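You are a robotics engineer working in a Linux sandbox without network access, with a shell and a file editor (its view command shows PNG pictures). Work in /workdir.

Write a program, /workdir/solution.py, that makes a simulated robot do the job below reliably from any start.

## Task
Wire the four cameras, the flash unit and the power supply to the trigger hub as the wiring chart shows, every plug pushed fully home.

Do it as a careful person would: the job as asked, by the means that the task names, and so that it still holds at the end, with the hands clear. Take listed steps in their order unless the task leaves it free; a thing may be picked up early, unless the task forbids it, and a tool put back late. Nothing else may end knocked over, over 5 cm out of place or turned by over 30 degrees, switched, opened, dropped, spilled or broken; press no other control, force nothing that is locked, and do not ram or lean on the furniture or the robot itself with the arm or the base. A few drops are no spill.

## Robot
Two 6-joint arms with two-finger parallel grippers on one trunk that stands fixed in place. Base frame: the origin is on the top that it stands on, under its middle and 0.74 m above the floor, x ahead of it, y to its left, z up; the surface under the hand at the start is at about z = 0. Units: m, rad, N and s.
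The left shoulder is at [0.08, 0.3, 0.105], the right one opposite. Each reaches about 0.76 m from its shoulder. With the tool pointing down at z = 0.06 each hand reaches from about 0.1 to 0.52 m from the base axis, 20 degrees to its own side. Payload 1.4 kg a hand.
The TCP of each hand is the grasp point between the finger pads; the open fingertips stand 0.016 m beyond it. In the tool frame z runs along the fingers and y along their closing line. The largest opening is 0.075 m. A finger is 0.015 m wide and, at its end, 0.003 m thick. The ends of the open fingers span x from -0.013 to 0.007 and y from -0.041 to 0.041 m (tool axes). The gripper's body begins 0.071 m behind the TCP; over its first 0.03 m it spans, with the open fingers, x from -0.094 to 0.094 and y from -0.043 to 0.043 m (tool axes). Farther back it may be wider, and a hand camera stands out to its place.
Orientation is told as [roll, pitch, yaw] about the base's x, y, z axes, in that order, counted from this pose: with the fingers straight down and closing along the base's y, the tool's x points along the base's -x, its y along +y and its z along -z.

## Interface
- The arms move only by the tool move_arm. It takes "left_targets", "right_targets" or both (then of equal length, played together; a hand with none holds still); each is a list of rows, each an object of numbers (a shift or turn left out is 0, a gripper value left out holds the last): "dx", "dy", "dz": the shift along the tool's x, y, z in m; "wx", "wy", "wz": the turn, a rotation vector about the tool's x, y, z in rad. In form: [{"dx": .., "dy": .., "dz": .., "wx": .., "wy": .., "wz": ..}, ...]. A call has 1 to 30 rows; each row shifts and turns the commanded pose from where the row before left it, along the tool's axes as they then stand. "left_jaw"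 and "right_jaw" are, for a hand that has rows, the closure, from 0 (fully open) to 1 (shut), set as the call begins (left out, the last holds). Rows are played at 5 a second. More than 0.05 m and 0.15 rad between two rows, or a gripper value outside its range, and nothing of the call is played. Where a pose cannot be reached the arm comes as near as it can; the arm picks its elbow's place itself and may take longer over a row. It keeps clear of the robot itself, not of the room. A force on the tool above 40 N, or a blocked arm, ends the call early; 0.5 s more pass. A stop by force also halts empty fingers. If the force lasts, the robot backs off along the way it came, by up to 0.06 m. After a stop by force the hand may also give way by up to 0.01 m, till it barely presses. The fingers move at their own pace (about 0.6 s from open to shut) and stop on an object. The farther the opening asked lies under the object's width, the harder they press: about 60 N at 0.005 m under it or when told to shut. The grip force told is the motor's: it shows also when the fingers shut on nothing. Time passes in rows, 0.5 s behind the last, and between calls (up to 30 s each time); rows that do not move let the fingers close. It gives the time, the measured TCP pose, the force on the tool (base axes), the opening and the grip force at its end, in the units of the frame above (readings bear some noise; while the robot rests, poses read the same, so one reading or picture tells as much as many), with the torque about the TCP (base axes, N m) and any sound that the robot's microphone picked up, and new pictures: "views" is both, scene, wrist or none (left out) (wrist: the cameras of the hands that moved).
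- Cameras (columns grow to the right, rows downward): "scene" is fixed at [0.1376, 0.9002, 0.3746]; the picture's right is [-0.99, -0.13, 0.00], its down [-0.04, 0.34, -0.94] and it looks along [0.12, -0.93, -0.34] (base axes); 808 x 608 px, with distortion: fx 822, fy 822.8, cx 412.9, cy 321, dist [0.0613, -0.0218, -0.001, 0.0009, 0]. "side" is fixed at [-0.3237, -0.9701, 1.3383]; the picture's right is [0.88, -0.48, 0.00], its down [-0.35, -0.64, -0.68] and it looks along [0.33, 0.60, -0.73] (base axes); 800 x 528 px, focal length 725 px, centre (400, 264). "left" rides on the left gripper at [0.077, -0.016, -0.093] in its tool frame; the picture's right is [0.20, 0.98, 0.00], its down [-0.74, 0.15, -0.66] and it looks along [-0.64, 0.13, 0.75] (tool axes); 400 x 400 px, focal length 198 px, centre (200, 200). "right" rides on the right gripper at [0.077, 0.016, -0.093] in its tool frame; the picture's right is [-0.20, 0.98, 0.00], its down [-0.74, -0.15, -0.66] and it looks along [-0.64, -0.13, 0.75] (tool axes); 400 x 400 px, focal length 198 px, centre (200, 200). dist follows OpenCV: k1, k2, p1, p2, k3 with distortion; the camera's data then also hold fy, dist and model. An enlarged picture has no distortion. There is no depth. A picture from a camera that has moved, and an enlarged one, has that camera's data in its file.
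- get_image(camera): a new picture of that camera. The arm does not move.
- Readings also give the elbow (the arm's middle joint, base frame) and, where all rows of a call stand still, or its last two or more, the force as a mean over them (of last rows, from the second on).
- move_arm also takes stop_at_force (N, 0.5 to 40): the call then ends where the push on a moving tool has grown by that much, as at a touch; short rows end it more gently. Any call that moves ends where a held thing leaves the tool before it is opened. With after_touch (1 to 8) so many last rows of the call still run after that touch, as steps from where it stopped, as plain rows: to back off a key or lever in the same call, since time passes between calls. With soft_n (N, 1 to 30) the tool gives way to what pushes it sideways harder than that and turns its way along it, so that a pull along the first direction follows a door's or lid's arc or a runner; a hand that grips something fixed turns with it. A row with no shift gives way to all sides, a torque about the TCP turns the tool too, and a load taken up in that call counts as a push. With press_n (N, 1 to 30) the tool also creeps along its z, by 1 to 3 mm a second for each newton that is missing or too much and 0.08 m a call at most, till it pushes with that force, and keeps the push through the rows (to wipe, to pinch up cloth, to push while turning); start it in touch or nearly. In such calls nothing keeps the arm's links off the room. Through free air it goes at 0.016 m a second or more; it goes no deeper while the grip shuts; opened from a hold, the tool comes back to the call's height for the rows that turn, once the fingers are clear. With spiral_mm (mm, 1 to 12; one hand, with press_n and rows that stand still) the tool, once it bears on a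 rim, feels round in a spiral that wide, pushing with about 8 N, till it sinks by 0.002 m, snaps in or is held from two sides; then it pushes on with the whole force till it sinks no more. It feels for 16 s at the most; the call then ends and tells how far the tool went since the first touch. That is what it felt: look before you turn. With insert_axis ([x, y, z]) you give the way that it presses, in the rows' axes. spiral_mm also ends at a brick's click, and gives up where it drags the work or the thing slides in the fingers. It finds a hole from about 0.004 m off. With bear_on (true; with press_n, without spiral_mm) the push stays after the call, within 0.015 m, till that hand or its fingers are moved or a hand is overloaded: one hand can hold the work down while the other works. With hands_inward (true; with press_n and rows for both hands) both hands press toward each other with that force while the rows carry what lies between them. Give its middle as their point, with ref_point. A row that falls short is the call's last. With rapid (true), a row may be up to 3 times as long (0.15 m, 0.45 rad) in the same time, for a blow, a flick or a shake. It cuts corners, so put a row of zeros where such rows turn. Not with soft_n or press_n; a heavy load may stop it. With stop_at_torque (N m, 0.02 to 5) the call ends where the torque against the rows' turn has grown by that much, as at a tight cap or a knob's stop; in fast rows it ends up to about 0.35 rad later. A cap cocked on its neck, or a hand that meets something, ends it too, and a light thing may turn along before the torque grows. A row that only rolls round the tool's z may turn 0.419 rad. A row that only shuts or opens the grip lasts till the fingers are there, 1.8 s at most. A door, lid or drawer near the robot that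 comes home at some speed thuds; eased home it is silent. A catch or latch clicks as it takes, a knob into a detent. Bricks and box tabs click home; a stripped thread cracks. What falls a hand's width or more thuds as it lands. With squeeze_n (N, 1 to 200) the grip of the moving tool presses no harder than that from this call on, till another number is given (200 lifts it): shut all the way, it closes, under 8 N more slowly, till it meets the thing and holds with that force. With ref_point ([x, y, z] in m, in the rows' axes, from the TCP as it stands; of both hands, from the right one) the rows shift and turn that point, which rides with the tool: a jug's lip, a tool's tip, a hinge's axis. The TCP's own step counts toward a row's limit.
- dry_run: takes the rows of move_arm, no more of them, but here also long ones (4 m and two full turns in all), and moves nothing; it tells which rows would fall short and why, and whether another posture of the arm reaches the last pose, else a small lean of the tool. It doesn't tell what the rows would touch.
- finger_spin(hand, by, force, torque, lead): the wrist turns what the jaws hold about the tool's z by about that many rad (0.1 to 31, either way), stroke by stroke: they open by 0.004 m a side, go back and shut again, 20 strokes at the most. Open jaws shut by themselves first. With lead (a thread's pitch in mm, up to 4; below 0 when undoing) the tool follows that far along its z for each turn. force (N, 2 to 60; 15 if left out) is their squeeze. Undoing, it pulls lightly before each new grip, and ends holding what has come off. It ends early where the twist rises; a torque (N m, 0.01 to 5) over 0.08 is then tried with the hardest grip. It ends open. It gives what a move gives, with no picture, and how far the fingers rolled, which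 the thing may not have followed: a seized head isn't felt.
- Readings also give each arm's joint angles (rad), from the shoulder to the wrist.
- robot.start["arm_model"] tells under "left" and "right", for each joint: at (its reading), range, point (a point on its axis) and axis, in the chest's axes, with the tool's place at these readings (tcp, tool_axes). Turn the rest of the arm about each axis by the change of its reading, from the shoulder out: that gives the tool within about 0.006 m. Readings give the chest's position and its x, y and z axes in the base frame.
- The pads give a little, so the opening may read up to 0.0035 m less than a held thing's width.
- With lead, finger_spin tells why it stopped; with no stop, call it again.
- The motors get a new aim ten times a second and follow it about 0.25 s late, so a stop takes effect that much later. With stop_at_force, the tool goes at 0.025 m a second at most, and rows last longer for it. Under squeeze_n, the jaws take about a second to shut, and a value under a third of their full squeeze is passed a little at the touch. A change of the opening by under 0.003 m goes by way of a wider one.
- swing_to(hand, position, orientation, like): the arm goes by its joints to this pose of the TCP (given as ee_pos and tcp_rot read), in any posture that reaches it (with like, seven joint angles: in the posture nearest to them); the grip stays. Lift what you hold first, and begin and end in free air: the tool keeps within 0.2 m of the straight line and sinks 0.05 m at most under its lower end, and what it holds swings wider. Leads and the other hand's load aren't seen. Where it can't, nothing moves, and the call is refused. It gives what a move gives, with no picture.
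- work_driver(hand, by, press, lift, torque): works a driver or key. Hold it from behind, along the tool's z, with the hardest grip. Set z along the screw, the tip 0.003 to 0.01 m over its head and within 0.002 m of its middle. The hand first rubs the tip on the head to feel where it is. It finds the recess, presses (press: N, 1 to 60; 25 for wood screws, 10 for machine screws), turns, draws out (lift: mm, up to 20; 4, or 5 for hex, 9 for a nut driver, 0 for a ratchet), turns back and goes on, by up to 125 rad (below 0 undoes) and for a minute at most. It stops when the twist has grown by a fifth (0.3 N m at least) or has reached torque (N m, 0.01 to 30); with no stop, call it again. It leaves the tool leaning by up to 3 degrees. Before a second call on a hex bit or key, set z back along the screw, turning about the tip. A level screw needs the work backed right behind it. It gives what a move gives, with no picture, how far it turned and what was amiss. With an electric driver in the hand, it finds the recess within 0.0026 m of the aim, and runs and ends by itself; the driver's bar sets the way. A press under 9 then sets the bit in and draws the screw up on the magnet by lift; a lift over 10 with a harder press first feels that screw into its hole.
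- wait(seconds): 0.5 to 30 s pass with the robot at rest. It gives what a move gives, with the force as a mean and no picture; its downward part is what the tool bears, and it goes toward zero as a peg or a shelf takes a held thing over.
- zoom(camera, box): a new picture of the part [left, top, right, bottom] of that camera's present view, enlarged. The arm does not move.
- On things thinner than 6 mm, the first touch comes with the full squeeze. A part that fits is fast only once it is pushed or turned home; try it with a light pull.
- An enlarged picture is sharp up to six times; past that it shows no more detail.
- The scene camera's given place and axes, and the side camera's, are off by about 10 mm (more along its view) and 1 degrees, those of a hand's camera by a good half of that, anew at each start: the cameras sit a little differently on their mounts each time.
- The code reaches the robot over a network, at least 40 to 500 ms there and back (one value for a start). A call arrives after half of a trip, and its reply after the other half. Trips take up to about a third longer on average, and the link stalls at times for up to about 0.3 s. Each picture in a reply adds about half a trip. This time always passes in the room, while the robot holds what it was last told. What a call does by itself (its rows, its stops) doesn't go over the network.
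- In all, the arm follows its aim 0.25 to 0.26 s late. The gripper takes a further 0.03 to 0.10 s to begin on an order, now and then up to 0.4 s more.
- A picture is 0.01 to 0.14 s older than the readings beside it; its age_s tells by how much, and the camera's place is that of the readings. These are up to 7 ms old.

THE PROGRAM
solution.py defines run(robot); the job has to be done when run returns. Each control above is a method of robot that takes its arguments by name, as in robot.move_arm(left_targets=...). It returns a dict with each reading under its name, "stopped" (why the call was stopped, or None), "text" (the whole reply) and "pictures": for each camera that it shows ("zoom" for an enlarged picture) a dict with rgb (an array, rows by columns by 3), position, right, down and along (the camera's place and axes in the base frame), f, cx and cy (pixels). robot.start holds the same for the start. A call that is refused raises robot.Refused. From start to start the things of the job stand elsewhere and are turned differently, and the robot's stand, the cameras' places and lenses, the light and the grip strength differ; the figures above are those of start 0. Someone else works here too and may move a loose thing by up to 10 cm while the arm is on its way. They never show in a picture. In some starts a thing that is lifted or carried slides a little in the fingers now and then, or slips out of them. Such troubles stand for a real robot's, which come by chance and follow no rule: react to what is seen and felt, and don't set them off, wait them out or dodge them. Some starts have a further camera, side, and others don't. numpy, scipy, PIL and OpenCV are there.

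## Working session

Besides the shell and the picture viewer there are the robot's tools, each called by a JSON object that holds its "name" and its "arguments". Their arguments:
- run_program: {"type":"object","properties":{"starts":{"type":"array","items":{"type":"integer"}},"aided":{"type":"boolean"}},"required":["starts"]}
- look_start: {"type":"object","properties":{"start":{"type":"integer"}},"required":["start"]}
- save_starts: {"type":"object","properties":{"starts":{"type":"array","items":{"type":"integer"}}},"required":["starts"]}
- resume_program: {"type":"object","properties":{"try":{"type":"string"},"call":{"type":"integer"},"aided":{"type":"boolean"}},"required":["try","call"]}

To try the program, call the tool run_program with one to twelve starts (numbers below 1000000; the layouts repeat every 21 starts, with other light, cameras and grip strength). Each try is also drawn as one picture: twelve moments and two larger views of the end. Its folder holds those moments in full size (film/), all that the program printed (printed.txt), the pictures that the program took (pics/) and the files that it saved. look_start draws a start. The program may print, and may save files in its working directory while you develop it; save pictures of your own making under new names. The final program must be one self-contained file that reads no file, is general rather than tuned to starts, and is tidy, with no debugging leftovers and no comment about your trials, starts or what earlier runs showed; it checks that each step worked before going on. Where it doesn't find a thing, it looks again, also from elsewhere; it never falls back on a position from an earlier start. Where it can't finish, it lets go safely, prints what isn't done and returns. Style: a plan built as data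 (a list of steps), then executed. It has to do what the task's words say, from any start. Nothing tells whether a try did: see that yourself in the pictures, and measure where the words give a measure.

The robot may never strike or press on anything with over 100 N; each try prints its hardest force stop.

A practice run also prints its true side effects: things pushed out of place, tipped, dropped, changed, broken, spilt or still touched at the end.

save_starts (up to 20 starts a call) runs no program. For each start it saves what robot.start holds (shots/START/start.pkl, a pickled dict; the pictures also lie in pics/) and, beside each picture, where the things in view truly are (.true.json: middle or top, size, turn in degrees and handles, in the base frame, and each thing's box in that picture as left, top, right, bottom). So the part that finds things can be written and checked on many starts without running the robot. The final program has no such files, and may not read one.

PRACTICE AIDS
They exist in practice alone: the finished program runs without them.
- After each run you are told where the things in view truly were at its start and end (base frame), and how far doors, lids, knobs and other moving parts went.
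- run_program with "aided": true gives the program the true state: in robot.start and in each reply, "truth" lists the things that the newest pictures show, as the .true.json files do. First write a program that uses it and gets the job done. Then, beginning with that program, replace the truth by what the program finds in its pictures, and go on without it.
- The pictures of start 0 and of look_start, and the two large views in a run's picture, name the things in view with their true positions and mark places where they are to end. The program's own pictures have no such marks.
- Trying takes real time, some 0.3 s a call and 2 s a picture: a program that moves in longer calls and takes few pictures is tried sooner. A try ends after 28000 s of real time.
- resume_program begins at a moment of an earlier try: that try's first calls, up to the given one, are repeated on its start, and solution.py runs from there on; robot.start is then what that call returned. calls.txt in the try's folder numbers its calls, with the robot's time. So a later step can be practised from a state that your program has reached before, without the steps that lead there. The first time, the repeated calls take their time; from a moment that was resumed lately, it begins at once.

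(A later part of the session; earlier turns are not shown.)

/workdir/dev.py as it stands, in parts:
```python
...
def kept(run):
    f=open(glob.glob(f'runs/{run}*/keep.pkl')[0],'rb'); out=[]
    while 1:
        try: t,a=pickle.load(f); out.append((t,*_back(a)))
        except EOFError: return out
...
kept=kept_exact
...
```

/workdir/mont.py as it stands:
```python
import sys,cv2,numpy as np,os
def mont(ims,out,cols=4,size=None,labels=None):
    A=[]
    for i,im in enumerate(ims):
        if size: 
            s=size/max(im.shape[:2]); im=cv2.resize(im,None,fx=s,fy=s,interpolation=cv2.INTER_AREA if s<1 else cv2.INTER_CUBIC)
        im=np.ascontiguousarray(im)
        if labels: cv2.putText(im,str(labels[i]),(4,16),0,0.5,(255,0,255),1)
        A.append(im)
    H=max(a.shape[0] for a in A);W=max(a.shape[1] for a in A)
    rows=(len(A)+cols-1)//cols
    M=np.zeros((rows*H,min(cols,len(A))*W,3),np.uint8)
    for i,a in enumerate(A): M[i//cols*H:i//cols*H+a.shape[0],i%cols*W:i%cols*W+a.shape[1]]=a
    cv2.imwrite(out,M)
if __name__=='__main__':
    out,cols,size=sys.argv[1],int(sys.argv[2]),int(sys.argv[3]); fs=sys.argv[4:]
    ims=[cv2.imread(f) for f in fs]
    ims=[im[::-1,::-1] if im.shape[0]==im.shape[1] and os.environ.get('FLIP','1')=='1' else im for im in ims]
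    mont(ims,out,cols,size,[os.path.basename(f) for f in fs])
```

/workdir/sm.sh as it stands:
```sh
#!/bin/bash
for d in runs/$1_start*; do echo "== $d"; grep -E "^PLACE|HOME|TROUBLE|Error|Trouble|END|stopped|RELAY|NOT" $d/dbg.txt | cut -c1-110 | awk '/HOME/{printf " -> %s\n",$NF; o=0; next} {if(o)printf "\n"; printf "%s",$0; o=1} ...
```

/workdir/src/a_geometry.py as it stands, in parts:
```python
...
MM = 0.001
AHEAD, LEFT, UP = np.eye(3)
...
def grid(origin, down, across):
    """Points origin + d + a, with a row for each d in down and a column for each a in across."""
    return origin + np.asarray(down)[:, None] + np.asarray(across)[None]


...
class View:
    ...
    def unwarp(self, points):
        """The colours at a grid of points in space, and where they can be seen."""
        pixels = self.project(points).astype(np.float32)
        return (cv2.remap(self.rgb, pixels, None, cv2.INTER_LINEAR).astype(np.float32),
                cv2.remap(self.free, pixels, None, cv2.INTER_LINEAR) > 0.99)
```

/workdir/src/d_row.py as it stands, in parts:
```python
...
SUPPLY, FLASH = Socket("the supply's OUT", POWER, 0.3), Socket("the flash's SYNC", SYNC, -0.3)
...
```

```bash
cd /workdir && cat src/d_row.py src/e_table.py src/f_plug.py
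```

```text
# ---------------------------------------------------------------- the row of devices

@dataclass(frozen=True)
class Kind:
    """The measures of a kind of plug and its socket."""
    name: str
    width: float
    height: float
    rounding: float
    tip: float
    hole: tuple


BODY, RELIEF = 28 * MM, 9 * MM
DATA = Kind("data", 17 * MM, 11 * MM, 2.5 * MM, 9 * MM, (13.0 * MM, 5.5 * MM))
POWER = Kind("power", 12 * MM, 12 * MM, 3 * MM, 9 * MM, (6.3 * MM,))
SYNC = Kind("sync", 12 * MM, 12 * MM, 3 * MM, 14 * MM, (4.3 * MM,))
KINDS = (DATA, POWER, SYNC)


@dataclass(frozen=True)
class Socket:
    name: str
    kind: Kind
    y: float

    @property
    def place(self):
        return self.y * LEFT + SOCKET_HEIGHT * UP


SOCKET_HEIGHT = 0.050
SUPPLY, FLASH = Socket("the supply's OUT", POWER, 0.3), Socket("the flash's SYNC", SYNC, -0.3)
HUB_POWER, HUB_FLASH = Socket("POWER", POWER, 0.1), Socket("FLASH", SYNC, -0.1)
HUB_PORTS = [Socket(f"CAM {i + 1}", DATA, 0.06 - 0.04 * i) for i in range(4)]
CAMERAS = [Socket(f"camera {i + 1} from the left", DATA, y)
           for i, y in enumerate((0.228, 0.165, -0.165, -0.228))]
SOCKETS = [SUPPLY, FLASH, HUB_POWER, HUB_FLASH, *HUB_PORTS, *CAMERAS]
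HUES = {"red": (0, 14), "yellow": (48, 10), "green": (125, 35), "blue": (220, 30)}  # middle, width
CHART_DEPTH = 0.13


def outline_kernels(kind, pitch):
    """The direction in which it gets brighter round a socket's hole, across and down."""
    steps = np.arange(-int(0.009 / pitch), int(0.009 / pitch) + 1) * pitch
    across, down = np.meshgrid(steps, steps)
    if kind is DATA:
        outside = np.maximum(abs(across) - kind.hole[0] / 2, abs(down) - kind.hole[1] / 2)
    else:
        outside = np.hypot(across, down) - kind.hole[0] / 2
    down, across = np.gradient(np.tanh(outside / (0.35 * MM)))
    across *= 2 if kind is DATA else 1
    total = np.hypot(across, down).sum()
    return (across / total).astype(np.float32), (down / total).astype(np.float32)


def socket_likeness(view, points, kind, pitch):
    """How like a socket each of a grid of points looks, and how much of its outline shows."""
    colours, seen = view.unwarp(points)
    seen = ndimage.binary_erosion(seen, iterations=3, border_value=1)
    light = cv2.GaussianBlur(np.log(colours.max(axis=2) + 15), (0, 0), 0.25 * MM / pitch)
    down, across = np.gradient(light, pitch / MM)
    scale = (seen / (np.hypot(across, down) + 0.15)).astype(np.float32)
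    kernels = outline_kernels(kind, pitch)
    likeness = sum(cv2.filter2D(slope * scale, -1, kernel)
                   for slope, kernel in zip((across, down), kernels))
    return likeness, cv2.filter2D(seen.astype(np.float32), -1, np.hypot(*kernels))


def front_plane(points):
    """A frame on the upright plane on which most low features lie, its x pointing away."""
    points = points[(points[:, 2] > 0.015) & (points[:, 2] < 0.065) & (points[:, 0] > 0.3)]
    edges, slopes = np.arange(0.3, 0.62, 0.0005), np.arange(-0.3, 0.3, 0.002)
    votes = [np.histogram(points[:, 0] - slope * points[:, 1], edges)[0] for slope in slopes]
    i, j = peak(ndimage.gaussian_filter1d(np.array(votes, float), 2))
    near = np.abs(points[:, 0] - slopes[i] * points[:, 1] - edges[j]) < 0.002
    if near.sum() < 15:
        raise Trouble("the devices' front faces were not found")
    slope, distance = np.polyfit(points[near, 1], points[near, 0], 1)
    return frame(distance * AHEAD, turn(-np.arctan(slope) * UP))


def row_on_plane(views, plane):
    """The row's frame: where on the plane the pattern of the twelve sockets fits best."""
    pitch = 0.5 * MM
    ys, zs = np.arange(-0.48, 0.48, pitch), np.arange(0.025, 0.07, pitch)
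    points = apply(plane, grid(0, np.outer(zs, UP), np.outer(ys, LEFT)))
    best = {kind: ndimage.maximum_filter(
        np.max([socket_likeness(view, points, kind, pitch)[0] for view in views], axis=0), 9)
        for kind in KINDS}
    score = sum(np.roll(best[socket.kind], -round(socket.y / pitch), axis=1) for socket in SOCKETS)
    i, j = peak(ndimage.gaussian_filter(score, 3))
    return plane @ frame(ys[j] * LEFT + (zs[i] - SOCKET_HEIGHT) * UP)


def socket_sightings(views, row):
    """Each clear sight of a socket: the view's number, the socket and the ray in camera axes."""
    pitch, sightings = 0.2 * MM, []
    steps = np.arange(-80, 81) * pitch
    near = np.hypot(*np.meshgrid(steps, steps)) < 0.007
    for (number, view), socket in itertools.product(enumerate(views), SOCKETS):
        sight = socket.place - apply(inverse(row), view.eye)
        if np.linalg.norm(sight) / view.focal > 0.9 * MM or unit(sight)[0] < 0.5:
            continue
        points = apply(row, grid(socket.place, np.outer(steps, UP), np.outer(steps, LEFT)))
        likeness, shown = socket_likeness(view, points, socket.kind, pitch)
        best = peak(likeness * near)
        if likeness[best] > 0.4 and shown[best] > 0.95:
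            sightings.append((number, socket, view.directions(view.project(points[best]))))
    return sightings


def find_row(calibration, close_views):
    """Calibrate, find the row of sockets, and make its frame the one of all poses."""
    calibration.fit(np.geomspace(0.08, 0.002, 24))
    row = row_on_plane(close_views, front_plane(calibration.points()))
    for _ in range(2):
        sightings = socket_sightings(calibration.views, row)
        if len({socket for _, socket, _ in sightings}) < 6:
            raise Trouble("too few sockets were seen")
        numbers, sockets, rays = map(np.array, zip(*sightings))
        places = np.array([socket.place for socket in sockets])

        def moved(change):
            return row @ nudge([*change[:4], 0, change[4]])

        def misfit(poses, change):
            seen = (poses[numbers, :3, :3] @ rays[..., None])[..., 0]
            miss = np.cross(unit(apply(moved(change), places) - poses[numbers, :3, 3]), seen) / 0.0015
            return (miss / (1 + np.sum(miss ** 2, axis=1, keepdims=True) / 9) ** 0.25).ravel()

        row = moved(calibration.fit([0.002] * 4, np.zeros(5), misfit))
    for chain in calibration.tips:
        chain.world = inverse(row)
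    for view in calibration.views:
        view.locate()


def colour_masks(colours):
    """For each of the cameras' colours, where a picture has it."""
    hue, saturation, value = cv2.split(cv2.cvtColor(colours, cv2.COLOR_RGB2HSV))
    strong = (saturation > 0.45) & (value > 50)
    return {name: strong & (np.abs((hue - middle + 180) % 360 - 180) < width)
            for name, (middle, width) in HUES.items()}


def camera_sockets(views):
    """The cameras' sockets, by the colour of the face round each."""
    counts = np.zeros((len(CAMERAS), len(HUES)))
    around = np.linspace(-0.015, 0.015, 15)
    for (i, socket), view in itertools.product(enumerate(CAMERAS), views):
        if unit(socket.place - view.eye)[0] > 0.5:
            colours, seen = view.unwarp(grid(socket.place, np.outer(around, UP), np.outer(around, LEFT)))
            counts[i] += [np.sum(mask & seen) for mask in colour_masks(colours).values()]
    if sorted(counts.argmax(axis=1)) != list(range(len(HUES))):
        raise Trouble("the cameras' colours could not be told apart")
    return {list(HUES)[best]: socket for best, socket in zip(counts.argmax(axis=1), CAMERAS)}


def chart_order(views):
    """The cameras' colours as the chart lists them against CAM 1 to CAM 4, from the top down."""
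    zs, ys = np.arange(0.09, 0.34, 0.002), np.arange(-0.25, 0.25, 0.002)
    points = grid(CHART_DEPTH * AHEAD, np.outer(zs, UP), np.outer(ys, LEFT))
    above = dict.fromkeys(itertools.permutations(HUES, 2), 0)
    for view in views:
        if view.eye[2] < 0.1:
            continue
        colours, seen = view.unwarp(points)
        heights = {name: np.median(np.nonzero(mask & seen)[0])
                   for name, mask in colour_masks(colours).items() if np.sum(mask & seen) > 50}
        for upper, lower in itertools.permutations(heights, 2):
            above[upper, lower] += np.sign(heights[upper] - heights[lower])
    order = max(itertools.permutations(HUES),
                key=lambda order: sum(above[pair] for pair in itertools.combinations(order, 2)))
    if min(above[pair] for pair in zip(order, order[1:])) <= 0:
        raise Trouble("the chart could not be read")
    return order


# ---------------------------------------------------------------- the leads on the table

ROW_ENDS = (-0.331, 0.336)  # the y between which the devices stand
CABLE_LENGTH = 0.34


@dataclass
class Plug:
    """A loose plug. Its frame lies in the middle of its body's front, with x along the tip."""
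    kind: Kind
    pose: np.ndarray
    score: float

    @property
    def middle(self):
        return apply(self.pose, -BODY / 2 * AHEAD)

    @property
    def tail(self):
        return apply(self.pose, -(BODY + RELIEF) * AHEAD)


def ramp_up(values, low, high):
    return np.clip((values - low) / (high - low), 0, 1)


def lead_colours(colours, seen):
    """For each kind, how much each pixel has its lead's colour rather than the table's."""
    red, green, blue = np.moveaxis(np.log(colours + 8), -1, 0)
    warmth, redness = red - blue, red - green
    wood = seen & (warmth > 0.3) & (warmth < 1.4) & (redness > 0.05) & (redness < 0.5)
    if wood.sum() < 200:
        return {kind: np.zeros_like(red) for kind in KINDS}
    warmth, light = warmth / np.median(warmth[wood]), red - np.median(red[wood])
    return {DATA: ramp_up(warmth, 0.88, 0.5) * ramp_up(light, -0.15, -0.35),
            SYNC: ramp_up(warmth, 0.65, 0.35) * ramp_up(light, -0.35, -0.2),
            POWER: ramp_up(redness - np.median(redness[wood]), 0.12, 0.28)}


def behind_devices(points, eye):
    """Whether the devices hide these points of the table from an eye in front of them."""
    part = eye[0] / np.minimum(eye[0] - points[..., 0], -1e-6)
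    crossing = eye[1] + part * (points[..., 1] - eye[1])
    low, high = np.minimum(crossing, points[..., 1]), np.maximum(crossing, points[..., 1])
    return (points[..., 0] > -0.001) & (high > ROW_ENDS[0]) & (low < ROW_ENDS[1])


def plug_template(kind, angle, pitch):
    """Weights whose sum over a picture is near 1 on a plug that points this way, else less."""
    steps = np.arange(-int(0.034 / pitch), int(0.034 / pitch) + 1) * pitch
    y, x = np.meshgrid(steps, steps)
    along = (x * np.cos(angle) + y * np.sin(angle)) / MM
    aside = np.abs(y * np.cos(angle) - x * np.sin(angle)) / MM
    half, tip = kind.width / 2 / MM, kind.tip / MM
    zones = ((0.15, (np.abs(along) < 13) & (aside < 3)),
             (0.55, (np.abs(along) < 13) & (aside > 3) & (aside < half - 0.5)),
             (0.3, (along > -32) & (along < -16) & (aside < 1.8)),
             (-0.5, (np.abs(along) < 13) & (aside > half + 2.5) & (aside < half + 6)),
             (-0.4, (along > -28) & (along < -18) & (aside > 5.5) & (aside < 9)),
             (-0.2, (along > 16 + tip) & (along < 24 + tip) & (aside < 4)))
    return sum(weight * zone / zone.sum() for weight, zone in zones).astype(np.float32)


class TableMap:
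    """Where the leads' colours lie on the table, put together from views."""

    def __init__(self, views, low, high, pitch=1.25 * MM, height=0.005):
        self.low, self.pitch = np.array(low), pitch
        xs, ys = (np.arange(a, b, pitch) for a, b in zip(low, high))
        self.points = grid(height * UP, np.outer(xs, AHEAD), np.outer(ys, LEFT))
        total = np.full(self.points.shape[:2], 1e-9)
        sums = {kind: np.zeros_like(total) for kind in KINDS}
        for view in views:
            colours, seen = view.unwarp(self.points)
            seen &= ~behind_devices(self.points, view.eye)
            sight = view.eye - self.points
            weight = seen * (view.focal / 200 * 0.2 * sight[..., 2] ** 2 / np.sum(sight ** 2, -1) ** 1.5) ** 6
            total += weight
            for kind, share in lead_colours(colours, seen).items():
                sums[kind] += weight * share
        self.seen = total > 1e-5
        self.colour = {kind: (self.seen * sums[kind] / total).astype(np.float32) for kind in KINDS}

    def at(self, image, points):
        cells = (points[..., :2] - self.low) / self.pitch
        return ndimage.map_coordinates(image, np.moveaxis(cells, -1, 0), order=1)

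    def plugs(self, kind, least=0.55):
        """Everything that looks like a plug of this kind, the best first."""
        angles = np.linspace(-np.pi, np.pi, 72, endpoint=False)
        templates = np.array([plug_template(kind, angle, self.pitch) for angle in angles])
        size = templates.shape[1]
        filled = ndimage.uniform_filter(self.colour[kind], round(0.006 / self.pitch)) > 0.75
        windows = sliding_window_view(np.pad(self.colour[kind], size // 2), (size, size))[filled]
        scores = windows.reshape(-1, size ** 2) @ templates.reshape(-1, size ** 2).T
        points, best, found = self.points[filled], scores.max(axis=1), []
        while best.max(initial=0) > least:
            i = best.argmax()
            middle = frame([*points[i, :2], kind.height / 2], turn(angles[scores[i].argmax()] * UP))
            found.append(Plug(kind, middle @ frame(BODY / 2 * AHEAD), float(best[i])))
            local = np.abs(apply(inverse(middle), points))
            best[(local[:, 0] < 0.026) & (local[:, 1] < 0.011)] = 0
        return found

    def follow(self, plug, others):
        """Follow a plug's cable. Gives the cost of reaching each of the other plugs along it."""
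        step, bends = 0.005, np.array([0, -0.1, 0.1, -0.22, 0.22, -0.38, 0.38])
        cable = ndimage.maximum_filter(cv2.GaussianBlur(self.colour[plug.kind], (0, 0), 0.6), 2)
        cable = np.where(self.seen, np.minimum(cable / 0.7, 1), 0.6)
        places = plug.tail[:2] + np.outer([-0.002, 0, 0.002], plug.pose[:2, 1])
        angles, costs = np.full(3, heading(plug.pose) + np.pi), np.zeros(3)
        arrivals = np.full(len(others), np.inf)
        for length in np.arange(step, CABLE_LENGTH + 0.05, step):
            angles = (angles[:, None] + bends).ravel()
            places = np.repeat(places, len(bends), 0) + step * np.c_[np.cos(angles), np.sin(angles)]
            costs = (costs[:, None] + 4 * bends ** 2).ravel() + 1 - self.at(cable, places)
            order = np.argsort(costs)
            cells = np.round(np.c_[places / 0.002, angles / 0.2]).astype(int)[order] @ (1, 1000, 10 ** 6)
            keep = order[np.sort(np.unique(cells, return_index=True)[1])[:300]]
            places, angles, costs = places[keep], angles[keep], costs[keep]
            for k, other in enumerate(others):
                ending = (np.sum((places - other.tail[:2]) ** 2, axis=1) / 0.005 ** 2
                          + wrap(angles - heading(other.pose)) ** 2 / 0.4 ** 2)
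                arrivals[k] = min(arrivals[k], (costs + ending).min() + ((length - CABLE_LENGTH) / 0.015) ** 2)
        return arrivals


# ---------------------------------------------------------------- a plug seen from close by

def plug_parts(kind):
    """Points whose hulls are a plug's body, strain relief, tip and the start of its cable."""
    def rings(*rings):
        turns = np.linspace(0, 2 * np.pi, 16, endpoint=False)
        return np.array([(x, r * np.cos(a), r * np.sin(a)) for x, r in rings for a in turns])

    rounding, signs = kind.rounding, np.array(list(itertools.product((-1, 1), repeat=3)))
    ball = rounding * unit(np.array(list(itertools.product((-1.0, 0.0, 1.0), repeat=3))))
    corners = signs * (np.array([BODY, kind.width, kind.height]) / 2 - rounding) - BODY / 2 * AHEAD
    tail = -BODY - RELIEF
    if kind is DATA:
        tip = signs * (kind.tip / 2, 6 * MM, 2.25 * MM) + kind.tip / 2 * AHEAD
    else:
        radius = (kind.hole[0] - 0.8 * MM) / 2
        tip = rings((0, radius), (kind.tip - radius, radius), (kind.tip, radius / 2))
    return ((corners[:, None] + ball).reshape(-1, 3), rings((-BODY, 3.7 * MM), (tail, 2.6 * MM)), tip,
            rings((tail, 2.5 * MM), (tail - 0.02, 6 * MM)))


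def plug_outline(view, kind, pose):
    """Points on the outline of a plug's body and relief, with the outward normals in the picture."""
    hulls = []
    for part in plug_parts(kind):
        pixels = view.project(apply(pose, part))
        order = cv2.convexHull(pixels.astype(np.float32), returnPoints=False)[:, 0]
        edges = np.roll(pixels[order], -1, axis=0) - pixels[order]
        hulls.append((part[order], pixels[order], edges, unit(edges)[:, ::-1] * (1, -1)))
    points, normals = [], []
    for (corners, _, edges, outward), covers, count in ((hulls[0], (1, 3), 120), (hulls[1], (0, 3), 40)):
        ends = np.r_[0, np.cumsum(np.linalg.norm(edges, axis=1))]
        where = np.interp((np.arange(count) + 0.5) / count * ends[-1], ends, np.arange(len(ends)))
        edge = where.astype(int)
        on_edge = corners[edge] + (where - edge)[:, None] * (np.roll(corners, -1, axis=0) - corners)[edge]
        pixels = view.project(apply(pose, on_edge))
        shown = np.all([np.sum((pixels[:, None] - hulls[k][1]) * hulls[k][3], axis=2).max(axis=1) > 1
                        for k in covers], axis=0)
        points.append(on_edge[shown])
        normals.append(outward[edge][shown])
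    return np.concatenate(points), np.concatenate(normals)


def fit_plug(views, kind, guess, spread, widths=(2.0, 1.4, 1.0, 0.7, 0.5, 0.35, 0.25, 0.25)):
    """Move a plug's outline onto the edges in the views. Gives its pose and how well that fits.

    spread tells how far the guess may be off, along and about the plug's own axes.
    """
    images = [cv2.GaussianBlur(np.log(view.rgb.astype(np.float32) + 15), (0, 0), 1.0) for view in views]
    change, offsets = np.zeros(6), np.linspace(-2.5, 2.5, 41)
    for width in np.repeat(widths, 2):
        pose, rows, targets, weights, fits = guess @ nudge(change), [], [], [], []
        for view, image in zip(views, images):
            points, normals = plug_outline(view, kind, pose)
            pixels = view.project(apply(pose, points))
            scale = view.focal * MM / np.linalg.norm(pose[:3, 3] - view.eye)
            lines = (pixels[:, None] + normals[:, None] * (offsets * width * scale)[:, None]).astype(np.float32)
            free = cv2.remap(view.free, lines, None, cv2.INTER_LINEAR) > 0.99
            profile = cv2.remap(image, lines, None, cv2.INTER_LINEAR, borderMode=cv2.BORDER_REPLICATE)
            slope = np.linalg.norm(np.gradient(profile, offsets * width, axis=1), axis=2)
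            edge = free * slope ** 2 / (slope ** 2 + 0.6 ** 2)
            pull = edge ** 2 * np.exp(-offsets ** 2 / 2)
            moves = [view.project(apply(guess @ nudge(change + 1e-5 * axis), points)) - pixels
                     for axis in np.eye(6)]
            rows.append(np.sum(np.array(moves) * normals, axis=2).T / 1e-5 / scale)
            targets.append(pull @ offsets * width / (pull.sum(axis=1) + 1e-9))
            weights.append(free[:, 20] * pull.max(axis=1) / (pull.max(axis=1) + 0.1) / (0.5 + width) ** 2)
            fits.append(edge[free[:, 20], 16:25].max(axis=1))
        rows, targets, weights, fits = map(np.concatenate, (rows, targets, weights, fits))
        prior = 1 / np.square(spread)
        change = change + np.linalg.solve(rows.T * weights @ rows + np.diag(prior),
                                          rows.T @ (weights * targets) - prior * change)
    return guess @ nudge(change), float(fits.mean()) if len(fits) > 10 else 0.0
```

```bash
cd /workdir && cat xdev.py dev.py u8.py; ./sm.sh 028; ls runs/028_start1 runs/028_start1/film
```

```text
import pickle,time,traceback,zlib
_f=open('dbg.txt','w'); _k=open('keep.pkl','wb'); _t0=time.time()
np.set_printoptions(precision=1,suppress=True,linewidth=200)
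def say(*a): print(*a,file=_f,flush=True)
def show(P): return f'{P[:3,3]*1000} {np.degrees(turn_vector(P))}'
def _plain(o):
    if isinstance(o,View): return dict(T='View',rgb=o.rgb,focal=o.focal,centre=o.centre,angles=o.angles,tool=o.tool,pose=o.pose,eye=o.eye,free=np.packbits(o.free>0.99),chain=dict(o.chain.__dict__))
    if isinstance(o,Kind): return dict(T='Kind',name=o.name)
    if isinstance(o,Socket): return dict(T='Socket',name=o.name)
    if isinstance(o,Plug): return dict(T='Plug',kind=o.kind.name,pose=o.pose,score=o.score)
    if isinstance(o,TableMap): return None
    if isinstance(o,(list,tuple)): return [_plain(x) for x in o]
    return o
_n=[0]
def keep(tag,*a):
    pickle.dump((tag,_plain(a)),_k); _k.flush(); say(f'      [{_n[0]} {tag} t={time.time()-_t0:.0f}]') if tag in('table','lost') else None; _n[0]+=1
_run=run
def run(robot):
    try: _run(robot)
    except Exception: say(traceback.format_exc())
    say('END',round(time.time()-_t0),'cpu',round(time.process_time()))
import pickle,glob,json,time,sys,copy,os
for _f in sorted(glob.glob('/workdir/src/[a-y]_*.py')): exec(compile(open(_f).read(),_f,'exec'))
np.set_printoptions(precision=2,suppress=True,linewidth=200)
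from mont import mont
def load_survey(run):
    log=pickle.load(open(f'runs/{run}/log.pkl','rb')); st=log[0][1]
    ch={h:Chain(st,h) for h in('left','right')}; out={}
    for e in log[1:]:
        h=e[0].lstrip('f') if e[0][0]=='f' else e[0]; o=e[3]; c=ch[h]
        q=c.solve(tool_pose(o[h+'_ee_pos'],o[h+'_tcp_rot']),np.array(o[h+'_joint angles'])[c.moving])
        qc=c.solve(frame(e[1],e[2]),q); q=q-np.array([2.5,0.3,0,0.6,1.7,1.6])*MM*np.clip((qc-q)/0.004,-1,1)
        out.setdefault(e[0],[]).append([View(p,c,q) for p in [o['pictures'][h]]+e[4]])
    return st,ch,out
def truth_plugs(s):
    T={}
    for f in glob.glob(f'shots/{s%21}/pics/*.true.json'):
        for t in json.load(open(f))['things']:
            if 'plug' in t['name']: T[tuple(t['centre'])]=t
    return list(T.values())
RUNS=['011_start0','011_start3','010_start5','011_start6','011_start9','011_start11']
def old_views(run):
    st,ch,S=load_survey(run); views=[];tips={};close=[]
    for h in ch:
        full=[v[0] for v in S[h]]; z=[v[1] for v in S[h][:6]]
        f=copy.copy(z[0]); f.rgb=np.zeros_like(f.rgb); f.rgb[40:]=S['f'+h][0][1].rgb[:-40]
        full[0].free=(~ndimage.binary_dilation(gripper_silhouette(full),iterations=3)).astype(np.float32)
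        for vs in S[h]:
            for v in vs: mask_gripper(v,full[0])
        views+=full+z; close+=z; tips[ch[h]]=fingertip_rays(z+[f])
    return st,ch,S,views,tips,close
def overlay(v,kind,pose,k=1.25,txt=''):
    im=cv2.resize((v.rgb[...,::-1]*(0.75+0.25*v.free[...,None])).astype(np.uint8),None,fx=k,fy=k,interpolation=cv2.INTER_CUBIC)
    if pose is not None:
        P,N=plug_outline(v,kind,pose)
        for p in v.project(apply(pose,P)): cv2.circle(im,tuple(((p+.5)*k*16-8).astype(int)),10,(0,255,0),-1,cv2.LINE_AA,4)
        cv2.circle(im,tuple(((v.project(apply(pose,kind.tip*AHEAD))+.5)*k).astype(int)),2,(255,0,255),-1)
    im=np.ascontiguousarray(im[::-1,::-1]); cv2.putText(im,txt,(4,14),0,.45,(0,255,255)); return im
def say(*a): print(*a)
def keep(*a): pass
def show(P): return f'{P[:3,3]*1000} {np.degrees(turn_vector(P))}'
def _back(o):
    K={k.name:k for k in KINDS}
    if isinstance(o,list): return [_back(x) for x in o]
    if not isinstance(o,dict): return o
    if o['T']=='View':
        v=View.__new__(View); v.__dict__.update(o); v.free=np.unpackbits(o['free']).reshape(400,400).astype(np.float32); v.chain=Chain.__new__(Chain); v.chain.__dict__.update(o['chain']); return v
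    if o['T']=='Kind': return K[o['name']]
    if o['T']=='Socket': return next(s for s in SOCKETS if s.name==o['name'])
    if o['T']=='Plug': return Plug(K[o['kind']],o['pose'],o['score'])
def kept(run):
    f=open(glob.glob(f'runs/{run}*/keep.pkl')[0],'rb'); out=[]
    while 1:
        try: t,a=pickle.load(f); out.append((t,*_back(a)))
        except EOFError: return out
SURV=[0,1,2,4,7,8,12,13,16,18]
def survey_of(s,run='026'):
    _,views,tips=kept(f'{run}_start{s}/')[0] if 0 else kept_exact(f'{run}_start{s}')[0]
    n=len(views)//2; T={}
    for k in(0,1):
        c=views[k*n].chain; T[c]=tips[k]
        for v in views[k*n:(k+1)*n]: v.chain=c
    return views,T,[v for v in views if v.focal>300]
def kept_exact(run):
    f=open(f'runs/{run}/keep.pkl','rb'); out=[]
    while 1:
        try: t,a=pickle.load(f); out.append((t,*_back(a)))
        except EOFError: return out
kept=kept_exact
def cal_of(s):
    fn=f'v/cal{s}.pkl'; views,T,close=survey_of(s)
    C=Calibration.__new__(Calibration); C.views,C.tips=views,T
    if not os.path.exists(fn): pickle.dump(matched_rays(views),open(fn,'wb'))
    C.pairs,C.rays=pickle.load(open(fn,'rb')); return C,close
def report(s,C):
    views=C.views; n=len(views)//2; out=f'{s:2d} '
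    W=views[0].chain.world; R=inverse(W); out+=f'row {R[:3,3]*1000} {np.degrees(turn_vector(R))}'
    pts,rg,miss=C.crossings(); ok=(np.abs(miss)<0.002)&(rg.min(1)>0.05)&(rg.max(1)<0.4)
    for k in(0,1):
        own=ok&((C.pairs//n)==k).all(1); P=pts[own]
        t=P[(abs(P[:,2])<0.012)&(P[:,0]<-0.01)]; f=P[(abs(P[:,0])<0.012)&(P[:,2]>0.015)&(P[:,2]<0.075)&(abs(P[:,1])<0.33)]
        out+=f' | tab {np.median(t[:,2])*1000:.1f} ({len(t)}) face {np.median(f[:,0])*1000:.1f} ({len(f)})'
    # plugs against truth
    tv=[v for v in views if v.focal<300 and abs(heading(v.tool@frame(rotation=FINGERS_DOWN)))>1.1]
    M=TableMap(tv,*TABLE_AREA); A=[];B=[]
    TP=truth_plugs(s)
    for kind in KINDS:
        for p in M.plugs(kind,0.8):
            m=apply(p.pose,(kind.tip-BODY-RELIEF)/2*AHEAD); w=apply(R,m)
            t=min(TP,key=lambda t:np.linalg.norm(t['centre']-w))
            if np.linalg.norm(t['centre']-w)<0.03: A.append(m[:2]); B.append(t['centre'][:2])
    A,B=np.array(A),np.array(B); a,b=A-A.mean(0),B-B.mean(0); z=(b@(1,1j)*np.conj(a@(1,1j))).sum()/np.sum(a**2)
    res=b@(1,1j)-a@(1,1j)*z/abs(z); org=B.mean(0)@(1,1j)-A.mean(0)@(1,1j)*z/abs(z)
    out+=f' | scale {abs(z):.4f} rms {np.sqrt(np.mean(abs(res)**2))*1000:.1f} org {org.real*1000:.1f} {org.imag*1000:.1f} {np.degrees(np.angle(z)):.2f}'
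    print(out)
from dev import *
out=[]
def draw(M,P):
    im=np.full(M.seen.shape+(3,),60,np.float32)*M.seen[...,None]
    for k,c in((DATA,(160,60,60)),(POWER,(0,100,195)),(SYNC,(195,195,195))): im+=M.colour[k][...,None]*c
    im=np.ascontiguousarray(im.clip(0,255).astype(np.uint8)[::-1,::-1]); H,W=im.shape[:2]
    px=lambda p:(int(W-1-(p[1]-M.low[1])/M.pitch),int(H-1-(p[0]-M.low[0])/M.pitch))
    for i,p in enumerate(P):
        cv2.arrowedLine(im,px(p.tail),px(p.pose[:3,3]),(0,255,0),1); cv2.putText(im,f'{i}:{p.score:.2f}',px(p.pose[:3,3]+[0.012,0.02,0]),0,.36,(0,255,255))
    return im
if __name__=='__main__':
  for run in RUNS:
    ch,S,views=pickle.load(open(f'v/{run}_n.pkl','rb')); t=time.time()
    M=TableMap([vs[0] for h in ch for vs in S[h][6:]],(-0.33,-0.56),(0.07,0.56)); t1=time.time()
    P=[p for k in KINDS for p in M.plugs(k)]; t2=time.time(); D=[p for p in P if p.kind is DATA]
    C=np.array([M.follow(p,D) for p in D]); print(run,t1-t,t2-t1,time.time()-t2)
    for i,c in enumerate(C): o=np.argsort(c)[:2]; print('  ',i,o,c[o],end='')
    print()
    import __main__
    R=[]
    for L in np.arange(0.29,0.39,0.01):
        M.follow.__globals__['CABLE_LENGTH']=L; R.append([M.follow(p,D).min() for p in D[:8]] if run==RUNS[1] else [0])
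    M.follow.__globals__['CABLE_LENGTH']=0.35; print('   L',0.29+0.01*np.argmin(R,0))
    out.append(draw(M,P))
  mont(out,'v/a.png',2)
== runs/028_start0
PLACE data [-77.5 -63.8   5.5] -25 -> camera 3 from the left right -0.5 -> 1
PLACE data [-37.5  -6.3   5.5] 5 -> CAM 4 right -0.5 -> 1
PLACE data [-182.5  135.     5.5] -30 -> CAM 2 left -0.5 -> 1
PLACE data [-131.3  188.7    5.5] 60 -> camera 2 from the left left -0.5 -> 1
PLACE data [-102.5   77.5    5.5] -5 -> camera 1 from the left left -0.5 -> 1
PLACE data [-147.5  -86.3    5.5] -95 -> CAM 1 left -0.5
TROUBLE the plug sits too deep in the fingers
PLACE data [-158.8  110.     5.5] -115 -> CAM 1 left -0.5
TROUBLE the fingers do not hold the plug alone by its sides
PLACE data [-157.5   72.5    5.5] 110 -> CAM 1 right -0.5
TROUBLE the plug is no longer where it was seen
PLACE data [-158.8   75.     5.5] 110 -> CAM 1 right -0.5
TROUBLE the plug is no longer where it was seen
PLACE data [-150.   -66.3    5.5] 50 -> CAM 1 right -0.5
TROUBLE the plug is no longer where it was seen
PLACE data [-150.   -66.3    5.5] 50 -> CAM 1 right -0.5
TROUBLE the plug is no longer where it was seen
PLACE data [-157.5   71.2    5.5] -85 -> CAM 1 left -0.5
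TROUBLE the fingers do not hold the plug alone by its sides
PLACE data [-156.3   81.2    5.5] -85 -> CAM 1 left -0.5
TROUBLE the plug is no longer where it was seen
NOT DONE 5
END 671 cpu 60
== runs/028_start1
RELAY data [-62.5  33.7   5.5] -25 -> [-57.3  -2.2   5.5] [  0.   0. -25.] left -0.5 0.026 0
TROUBLE the plug first had to be moved
RELAY data [-70.    2.5   5.5] -35 -> [-57.7  25.8   5.5] [  0.    0.  -28.6] left -0.5 0.026 0
TROUBLE the plug first had to be moved
PLACE data [-32.5  93.7   5.5] -25 -> CAM 4 left -0.5 -> 1
PLACE data [-63.8  -1.3   5.5] 10 -> camera 3 from the left right -0.5
TROUBLE the plug is no longer where it was seen
PLACE data [-62.5  -1.3   5.5] 10 -> camera 3 from the left right -0.5
TROUBLE the plug is no longer where it was seen
PLACE data [-63.8  -2.5   5.5] 10 -> camera 3 from the left right -0.5
TROUBLE the plug is no longer where it was seen
PLACE data [-63.8  -2.5   5.5] 10 -> camera 3 from the left right -0.5
TROUBLE the plug is no longer where it was seen
RELAY data [-173.8  -20.     5.5] -160 -> [-147.7  -56.7    5.5] [  0.    0.  -28.6] left -0.25 0.022 0
TROUBLE the plug is no longer where it was seen
RELAY data [-175.   -20.     5.5] -160 -> [-147.7  -56.7    5.5] [  0.    0.  -28.6] left -0.25 0.022 0
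TROUBLE the plug is no longer where it was seen
PLACE data [-61.3  -1.3   5.5] 10 -> camera 3 from the left right -0.5
TROUBLE the plug stood on its narrow side
PLACE data [-72.5   6.2   5.5] 55 -> camera 3 from the left right -0.5 -> 1
PLACE power [-50. 240.   6.] -5 -> the supply's OUT left -0.5 -> 1
PLACE power [-55.  173.7   6. ] -20 -> POWER left -0.5 -> 1
PLACE data [-118.8  142.5    5.5] -5 -> CAM 1 left -0.5 -> 7
PLACE data [-103.8  203.7    5.5] 50 -> camera 1 from the left left -0.5
TROUBLE the fingers closed on nothing
PLACE data [-116.3  231.2    5.5] 60 -> camera 1 from the left left -0.5 -> 1
PLACE data [-101.3  -27.5    5.5] 0 -> camera 2 from the left left -0.5 -> 1
PLACE data [ -77.5 -102.5    5.5] -55 -> CAM 2 right -0.5 -> 1
PLACE data [-97.5 -86.3   5.5] -85 -> CAM 3 left -0.5 -> 1
RELAY data [-175.  -147.5    5.5] -80 -> [-132.7 -124.2    5.5] [  0.    0.  -28.6] left -0.5 0.026 0
TROUBLE the plug first had to be moved
RELAY data [-143.8 -121.3    5.5] -60 -> [-102.7 -113.     5.5] [  0.    0.  -28.6] left -0.5 0.026 0
TROUBLE the plug first had to be moved
PLACE data [-118.8 -111.3    5.5] -50 -> camera 4 from the left right -0.5 -> 1
PLACE sync [-132.5 -290.     6. ] -25 -> FLASH right -0.5 -> 1
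PLACE sync [-152.5 -336.3    6. ] -80 -> the flash's SYNC right -0.5
TROUBLE the plug sits too deep in the fingers
PLACE sync [-152.5 -331.3    6. ] -80 -> the flash's SYNC right -0.5 -> 1
END 1509 cpu 102
== runs/028_start2
PLACE data [-92.5 170.    5.5] 10 -> CAM 1 left -0.5 -> 1
PLACE data [-98.8 232.5   5.5] 50 -> camera 1 from the left left -0.5 -> 1
PLACE data [-87.5  88.7   5.5] 25 -> camera 2 from the left left -0.5 -> 1
RELAY data [-52.5  32.5   5.5] -25 -> [-42.3  -3.4   5.5] [  0.   0. -25.] left -0.5 0.05 0
TROUBLE the plug first had to be moved
PLACE data [-51.3   1.2   5.5] -35 -> CAM 2 left -0.5 -> 1
PLACE data [-135.  -167.5    5.5] 20 -> CAM 4 right -0.5 -> 1
PLACE data [-101.3 -223.8    5.5] -45 -> camera 3 from the left right -0.5 -> 1
PLACE data [-105.   -41.3    5.5] 10 -> CAM 3 left -0.5 -> 1
PLACE data [ -81.3 -103.8    5.5] -15 -> camera 4 from the left right -0.5 -> 1
PLACE power [-87.5 295.    6. ] -25 -> POWER left -0.5 -> 1
PLACE power [-57.5 328.7   6. ] 55 -> the supply's OUT left -0.5 -> 1
PLACE sync [ -70.  -343.8    6. ] 40 -> FLASH right -0.5 -> 1
PLACE sync [ -53.8 -332.5    6. ] -55 -> the flash's SYNC right -0.5 -> 1
END 920 cpu 63
runs/028_start1:
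calls.txt
dbg.txt
film
film.png
keep.pkl
pics
printed.txt
solution.py

runs/028_start1/film:
00_0s.png
01_42s.png
02_98s.png
03_174s.png
04_277s.png
05_390s.png
06_599s.png
07_826s.png
08_1020s.png
09_1194s.png
10_1475s.png
11_1641s.png
```

View /workdir/runs/028_start1/film.png

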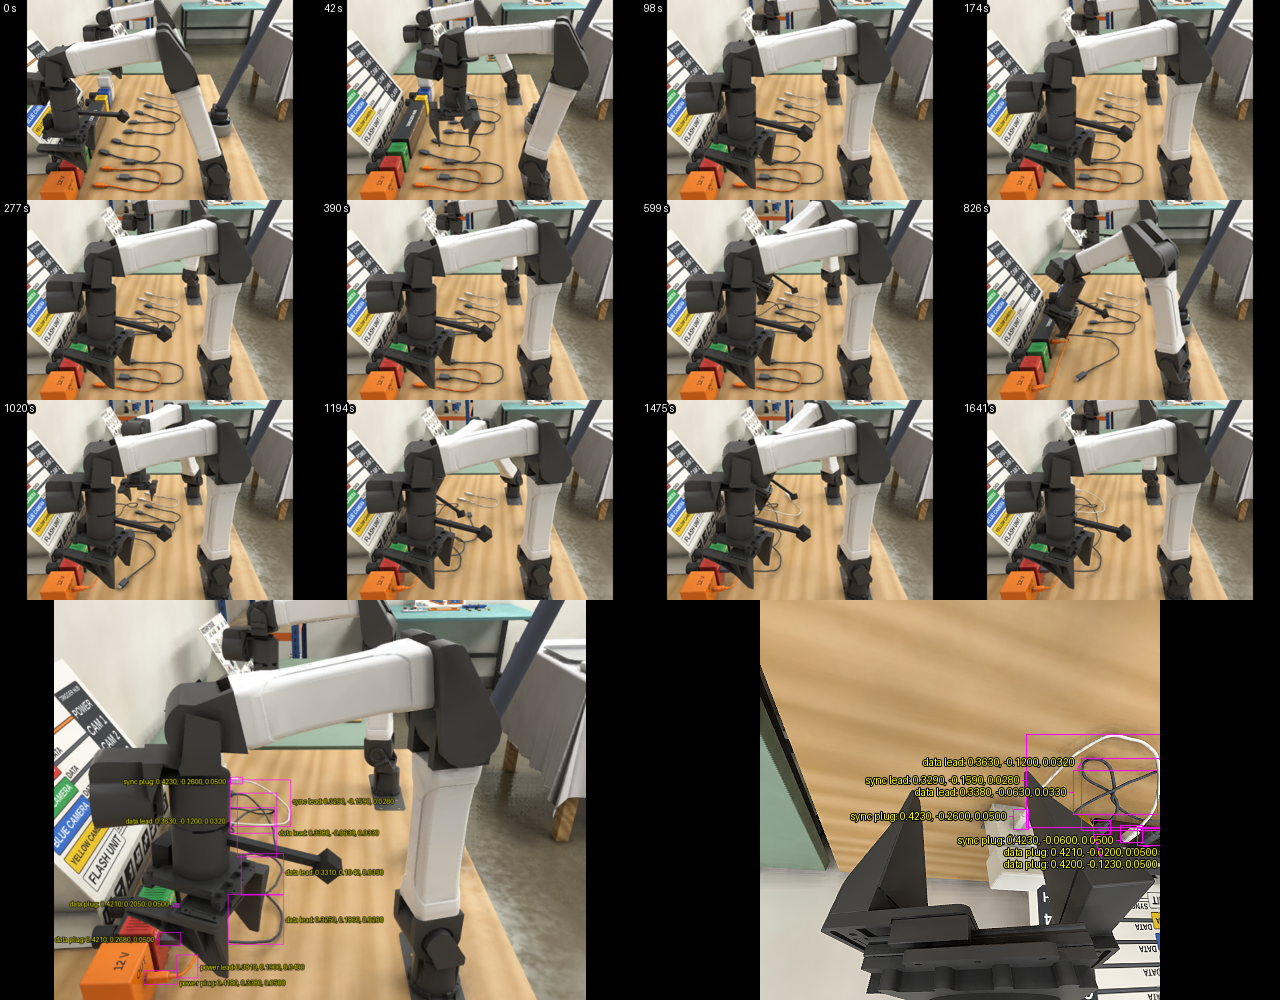

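```bash
cd /workdir && cat runs/028_start1/printed.txt | head -40; ls runs/028_start1/pics | tail -5; grep -n -B14 -A22 "HOME the supply" runs/028_start1/dbg.txt | cut -c1-200
```

```text
plug in end 1 of the lead of the yellow camera: the plug first had to be moved
plug in end 1 of the lead of the yellow camera: the plug first had to be moved
plug in end 2 of the lead of the yellow camera: the plug is no longer where it was seen
plug in end 2 of the lead of the yellow camera: the plug is no longer where it was seen
plug in end 2 of the lead of the yellow camera: the plug is no longer where it was seen
plug in end 2 of the lead of the yellow camera: the plug is no longer where it was seen
plug in end 2 of the lead of the yellow camera: the plug is no longer where it was seen
plug in end 2 of the lead of the yellow camera: the plug is no longer where it was seen
plug in end 2 of the lead of the yellow camera: the plug stood on its narrow side
plug in end 2 of the lead of the red camera: the fingers closed on nothing
plug in end 2 of the lead of the blue camera: the plug first had to be moved
plug in end 2 of the lead of the blue camera: the plug first had to be moved
plug in end 2 of the lead of the flash unit: the plug sits too deep in the fingers
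959_zoom.png
961_zoom.json
961_zoom.png
963_zoom.json
963_zoom.png
111-   hover [-0.1  4.3 -0.5] [ 1.6  0.6 -0.1] z 5.5 0.65 1.0
112-   down [-1.5 -0.4  0.5] z 4.9 0.67 [-2.2 -1.5 -1. ]
113-   closed 10.9 [-1.   0.5  1. ]
114-   held [ 0.6 -0.3  2.3] [-0.  -2.3  0.1] 0.57
115-   held [-0.5  0.1 -1.6] [-0.   0.7 -0.1] 0.75
116-   held [ 0.3  0.1 -0.3] [-0.   1.3 -0. ] 0.75
117-   socket [ 0.   0.8 -0.5] 0.83 1.0
118-  try 0 0 0 depth 0.0
119-   line up [-1.4  0.6 -0.6]
120-   touch [ 3.9 -0.1 -0.3] [-1.6  0.6 -2.7] False
121-     F 5 [4.3 0.1 0. ] [ 1.3  0.6 -2.1] False
122-     F 13 [ 7.1 -0.2 -0.3] [-5.4  0.5 -5.3] False
123-     F 18 [11.8  0.   0.1] [ 1.5  1.1 -2.6] True
124-     unloaded [11.4 -0.1 -0.4] [0.7 0.6 0.5] True
125:  HOME the supply's OUT after 1
126-  pairing [np.float64(12.9), np.float64(20.8), np.float64(60.6)]
127-      [46 table t=588]
128-leads [[('d', -131, -168, -25, 0.94), ('d', -165, -225, -30, 0.99)], [('d', -114, 209, -5, 0.98), ('d', -120, 140, -10, 0.99)], [('d', -100, -28, 0, 0.89), ('d', -114, -90, 0, 0.95)], [('p', -55, 
129-PLACE power [-55.  173.7   6. ] -20 -> POWER left -0.5
130-   hover [ 0.7  5.7 -1. ] [-0.2 -0.1  2.8] z 5.0 0.66 0.98
131-   down [-1.2 -0.5  0.5] z 4.5 0.74 [ 3.6 -0.2  0.8]
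132-   closed 11.0 [1.7 1.6 0.6]
133-   held [0.  0.1 0.2] [ 0.  -0.1 -0. ] 0.81
134-   held [-0.1  0.   0.3] [-0.  -0.7 -0. ] 0.93
135-   held [-0.  0. -0.] [-0.  -0.1 -0. ] 0.97
136-   socket [ 0.   0.2 -0.9] 0.64 1.0
137-  try 0 0 0 depth 0.0
138-   line up [-1.  -0.6 -0.7]
139-   touch [4.9 0.8 0.4] [-1.1 -0.3 -0.6] False
140-     F 5 [5.3 0.8 0.6] [-6.7  2.2 -3.6] False
141-     F 13 [8.3 1.  0.4] [-5.9  2.6 -5.5] False
142-     F 18 [13.   1.1  0.7] [ 3.2 -3.2 -2.8] True
143-     unloaded [12.6  1.4  0.2] [ 1.2 -3.1  0. ] True
144-  HOME POWER after 1
145-  pairing [np.float64(12.0), np.float64(20.3), np.float64(60.4)]
146-      [53 table t=643]
147-leads [[('d', -131, -168, -25, 0.93), ('d', -165, -225, -30, 0.99)], [('d', -100, -28, 0, 0.9), ('d', -114, -90, 0, 0.95)], [('d', -113, 209, -5, 0.93), ('d', -119, 142, -5, 0.78)], [('s', -131, -
```

```bash
cd /workdir && cat > u17.py <<'E'
from dev import *
K=kept('028_start1'); out=[]
for i,e in enumerate(K):
    if e[0]!='table' or i<40: continue
    views=e[1]
    best=min(views,key=lambda v:np.linalg.norm(v.eye[:2]-[-0.02,0.3]))
    steps=np.arange(-60,30,0.35)*MM
    ims=[]
    for v in views[:4]:
        pts=grid(SUPPLY.place,np.outer(-steps[::-1]*-1,AHEAD),np.outer(np.arange(30,-30,-0.35)*MM,LEFT))
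        c,s=v.unwarp(pts)
        if s.mean()>0.9: ims.append((np.linalg.norm(v.eye-SUPPLY.place),c))
    c=min(ims,key=lambda a:a[0])[1] if ims else np.zeros((258,172,3))
    im=np.ascontiguousarray(c[...,::-1].astype(np.uint8)); cv2.putText(im,str(i),(4,14),0,.5,(0,255,255)); out.append(im)
print(len(out)); mont(out,'v/a.png',8)
E
rm -f v/a.png; python u17.py; grep -n -E "table t=|^PLACE|RELAY|TROUBLE" runs/028_start1/dbg.txt | sed -n 28,90p | cut -c1-120
```

```text
13
79:PLACE data [-61.3  -1.3   5.5] 10 -> camera 3 from the left right -0.5
85:TROUBLE the plug stood on its narrow side
87:      [31 table t=468]
89:PLACE data [-72.5   6.2   5.5] 55 -> camera 3 from the left right -0.5
107:      [39 table t=533]
110:PLACE power [-50. 240.   6.] -5 -> the supply's OUT left -0.5
127:      [46 table t=588]
129:PLACE power [-55.  173.7   6. ] -20 -> POWER left -0.5
146:      [53 table t=643]
149:PLACE data [-118.8  142.5    5.5] -5 -> CAM 1 left -0.5
212:      [64 table t=899]
214:PLACE data [-103.8  203.7    5.5] 50 -> camera 1 from the left left -0.5
219:TROUBLE the fingers closed on nothing
221:      [68 table t=934]
223:PLACE data [-116.3  231.2    5.5] 60 -> camera 1 from the left left -0.5
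240:      [75 table t=990]
243:PLACE data [-101.3  -27.5    5.5] 0 -> camera 2 from the left left -0.5
260:      [82 table t=1052]
262:PLACE data [ -77.5 -102.5    5.5] -55 -> CAM 2 right -0.5
278:      [89 table t=1126]
281:PLACE data [-97.5 -86.3   5.5] -85 -> CAM 3 left -0.5
299:      [96 table t=1200]
301:RELAY data [-175.  -147.5    5.5] -80 -> [-132.7 -124.2    5.5] [  0.    0.  -28.6] left -0.5 0.026 0
305:TROUBLE the plug first had to be moved
306:      [99 table t=1231]
308:RELAY data [-143.8 -121.3    5.5] -60 -> [-102.7 -113.     5.5] [  0.    0.  -28.6] left -0.5 0.026 0
312:TROUBLE the plug first had to be moved
313:      [102 table t=1261]
315:PLACE data [-118.8 -111.3    5.5] -50 -> camera 4 from the left right -0.5
331:      [109 table t=1317]
334:PLACE sync [-132.5 -290.     6. ] -25 -> FLASH right -0.5
352:      [116 table t=1403]
354:PLACE sync [-152.5 -336.3    6. ] -80 -> the flash's SYNC right -0.5
362:TROUBLE the plug sits too deep in the fingers
363:      [123 table t=1459]
365:PLACE sync [-152.5 -331.3    6. ] -80 -> the flash's SYNC right -0.5
```

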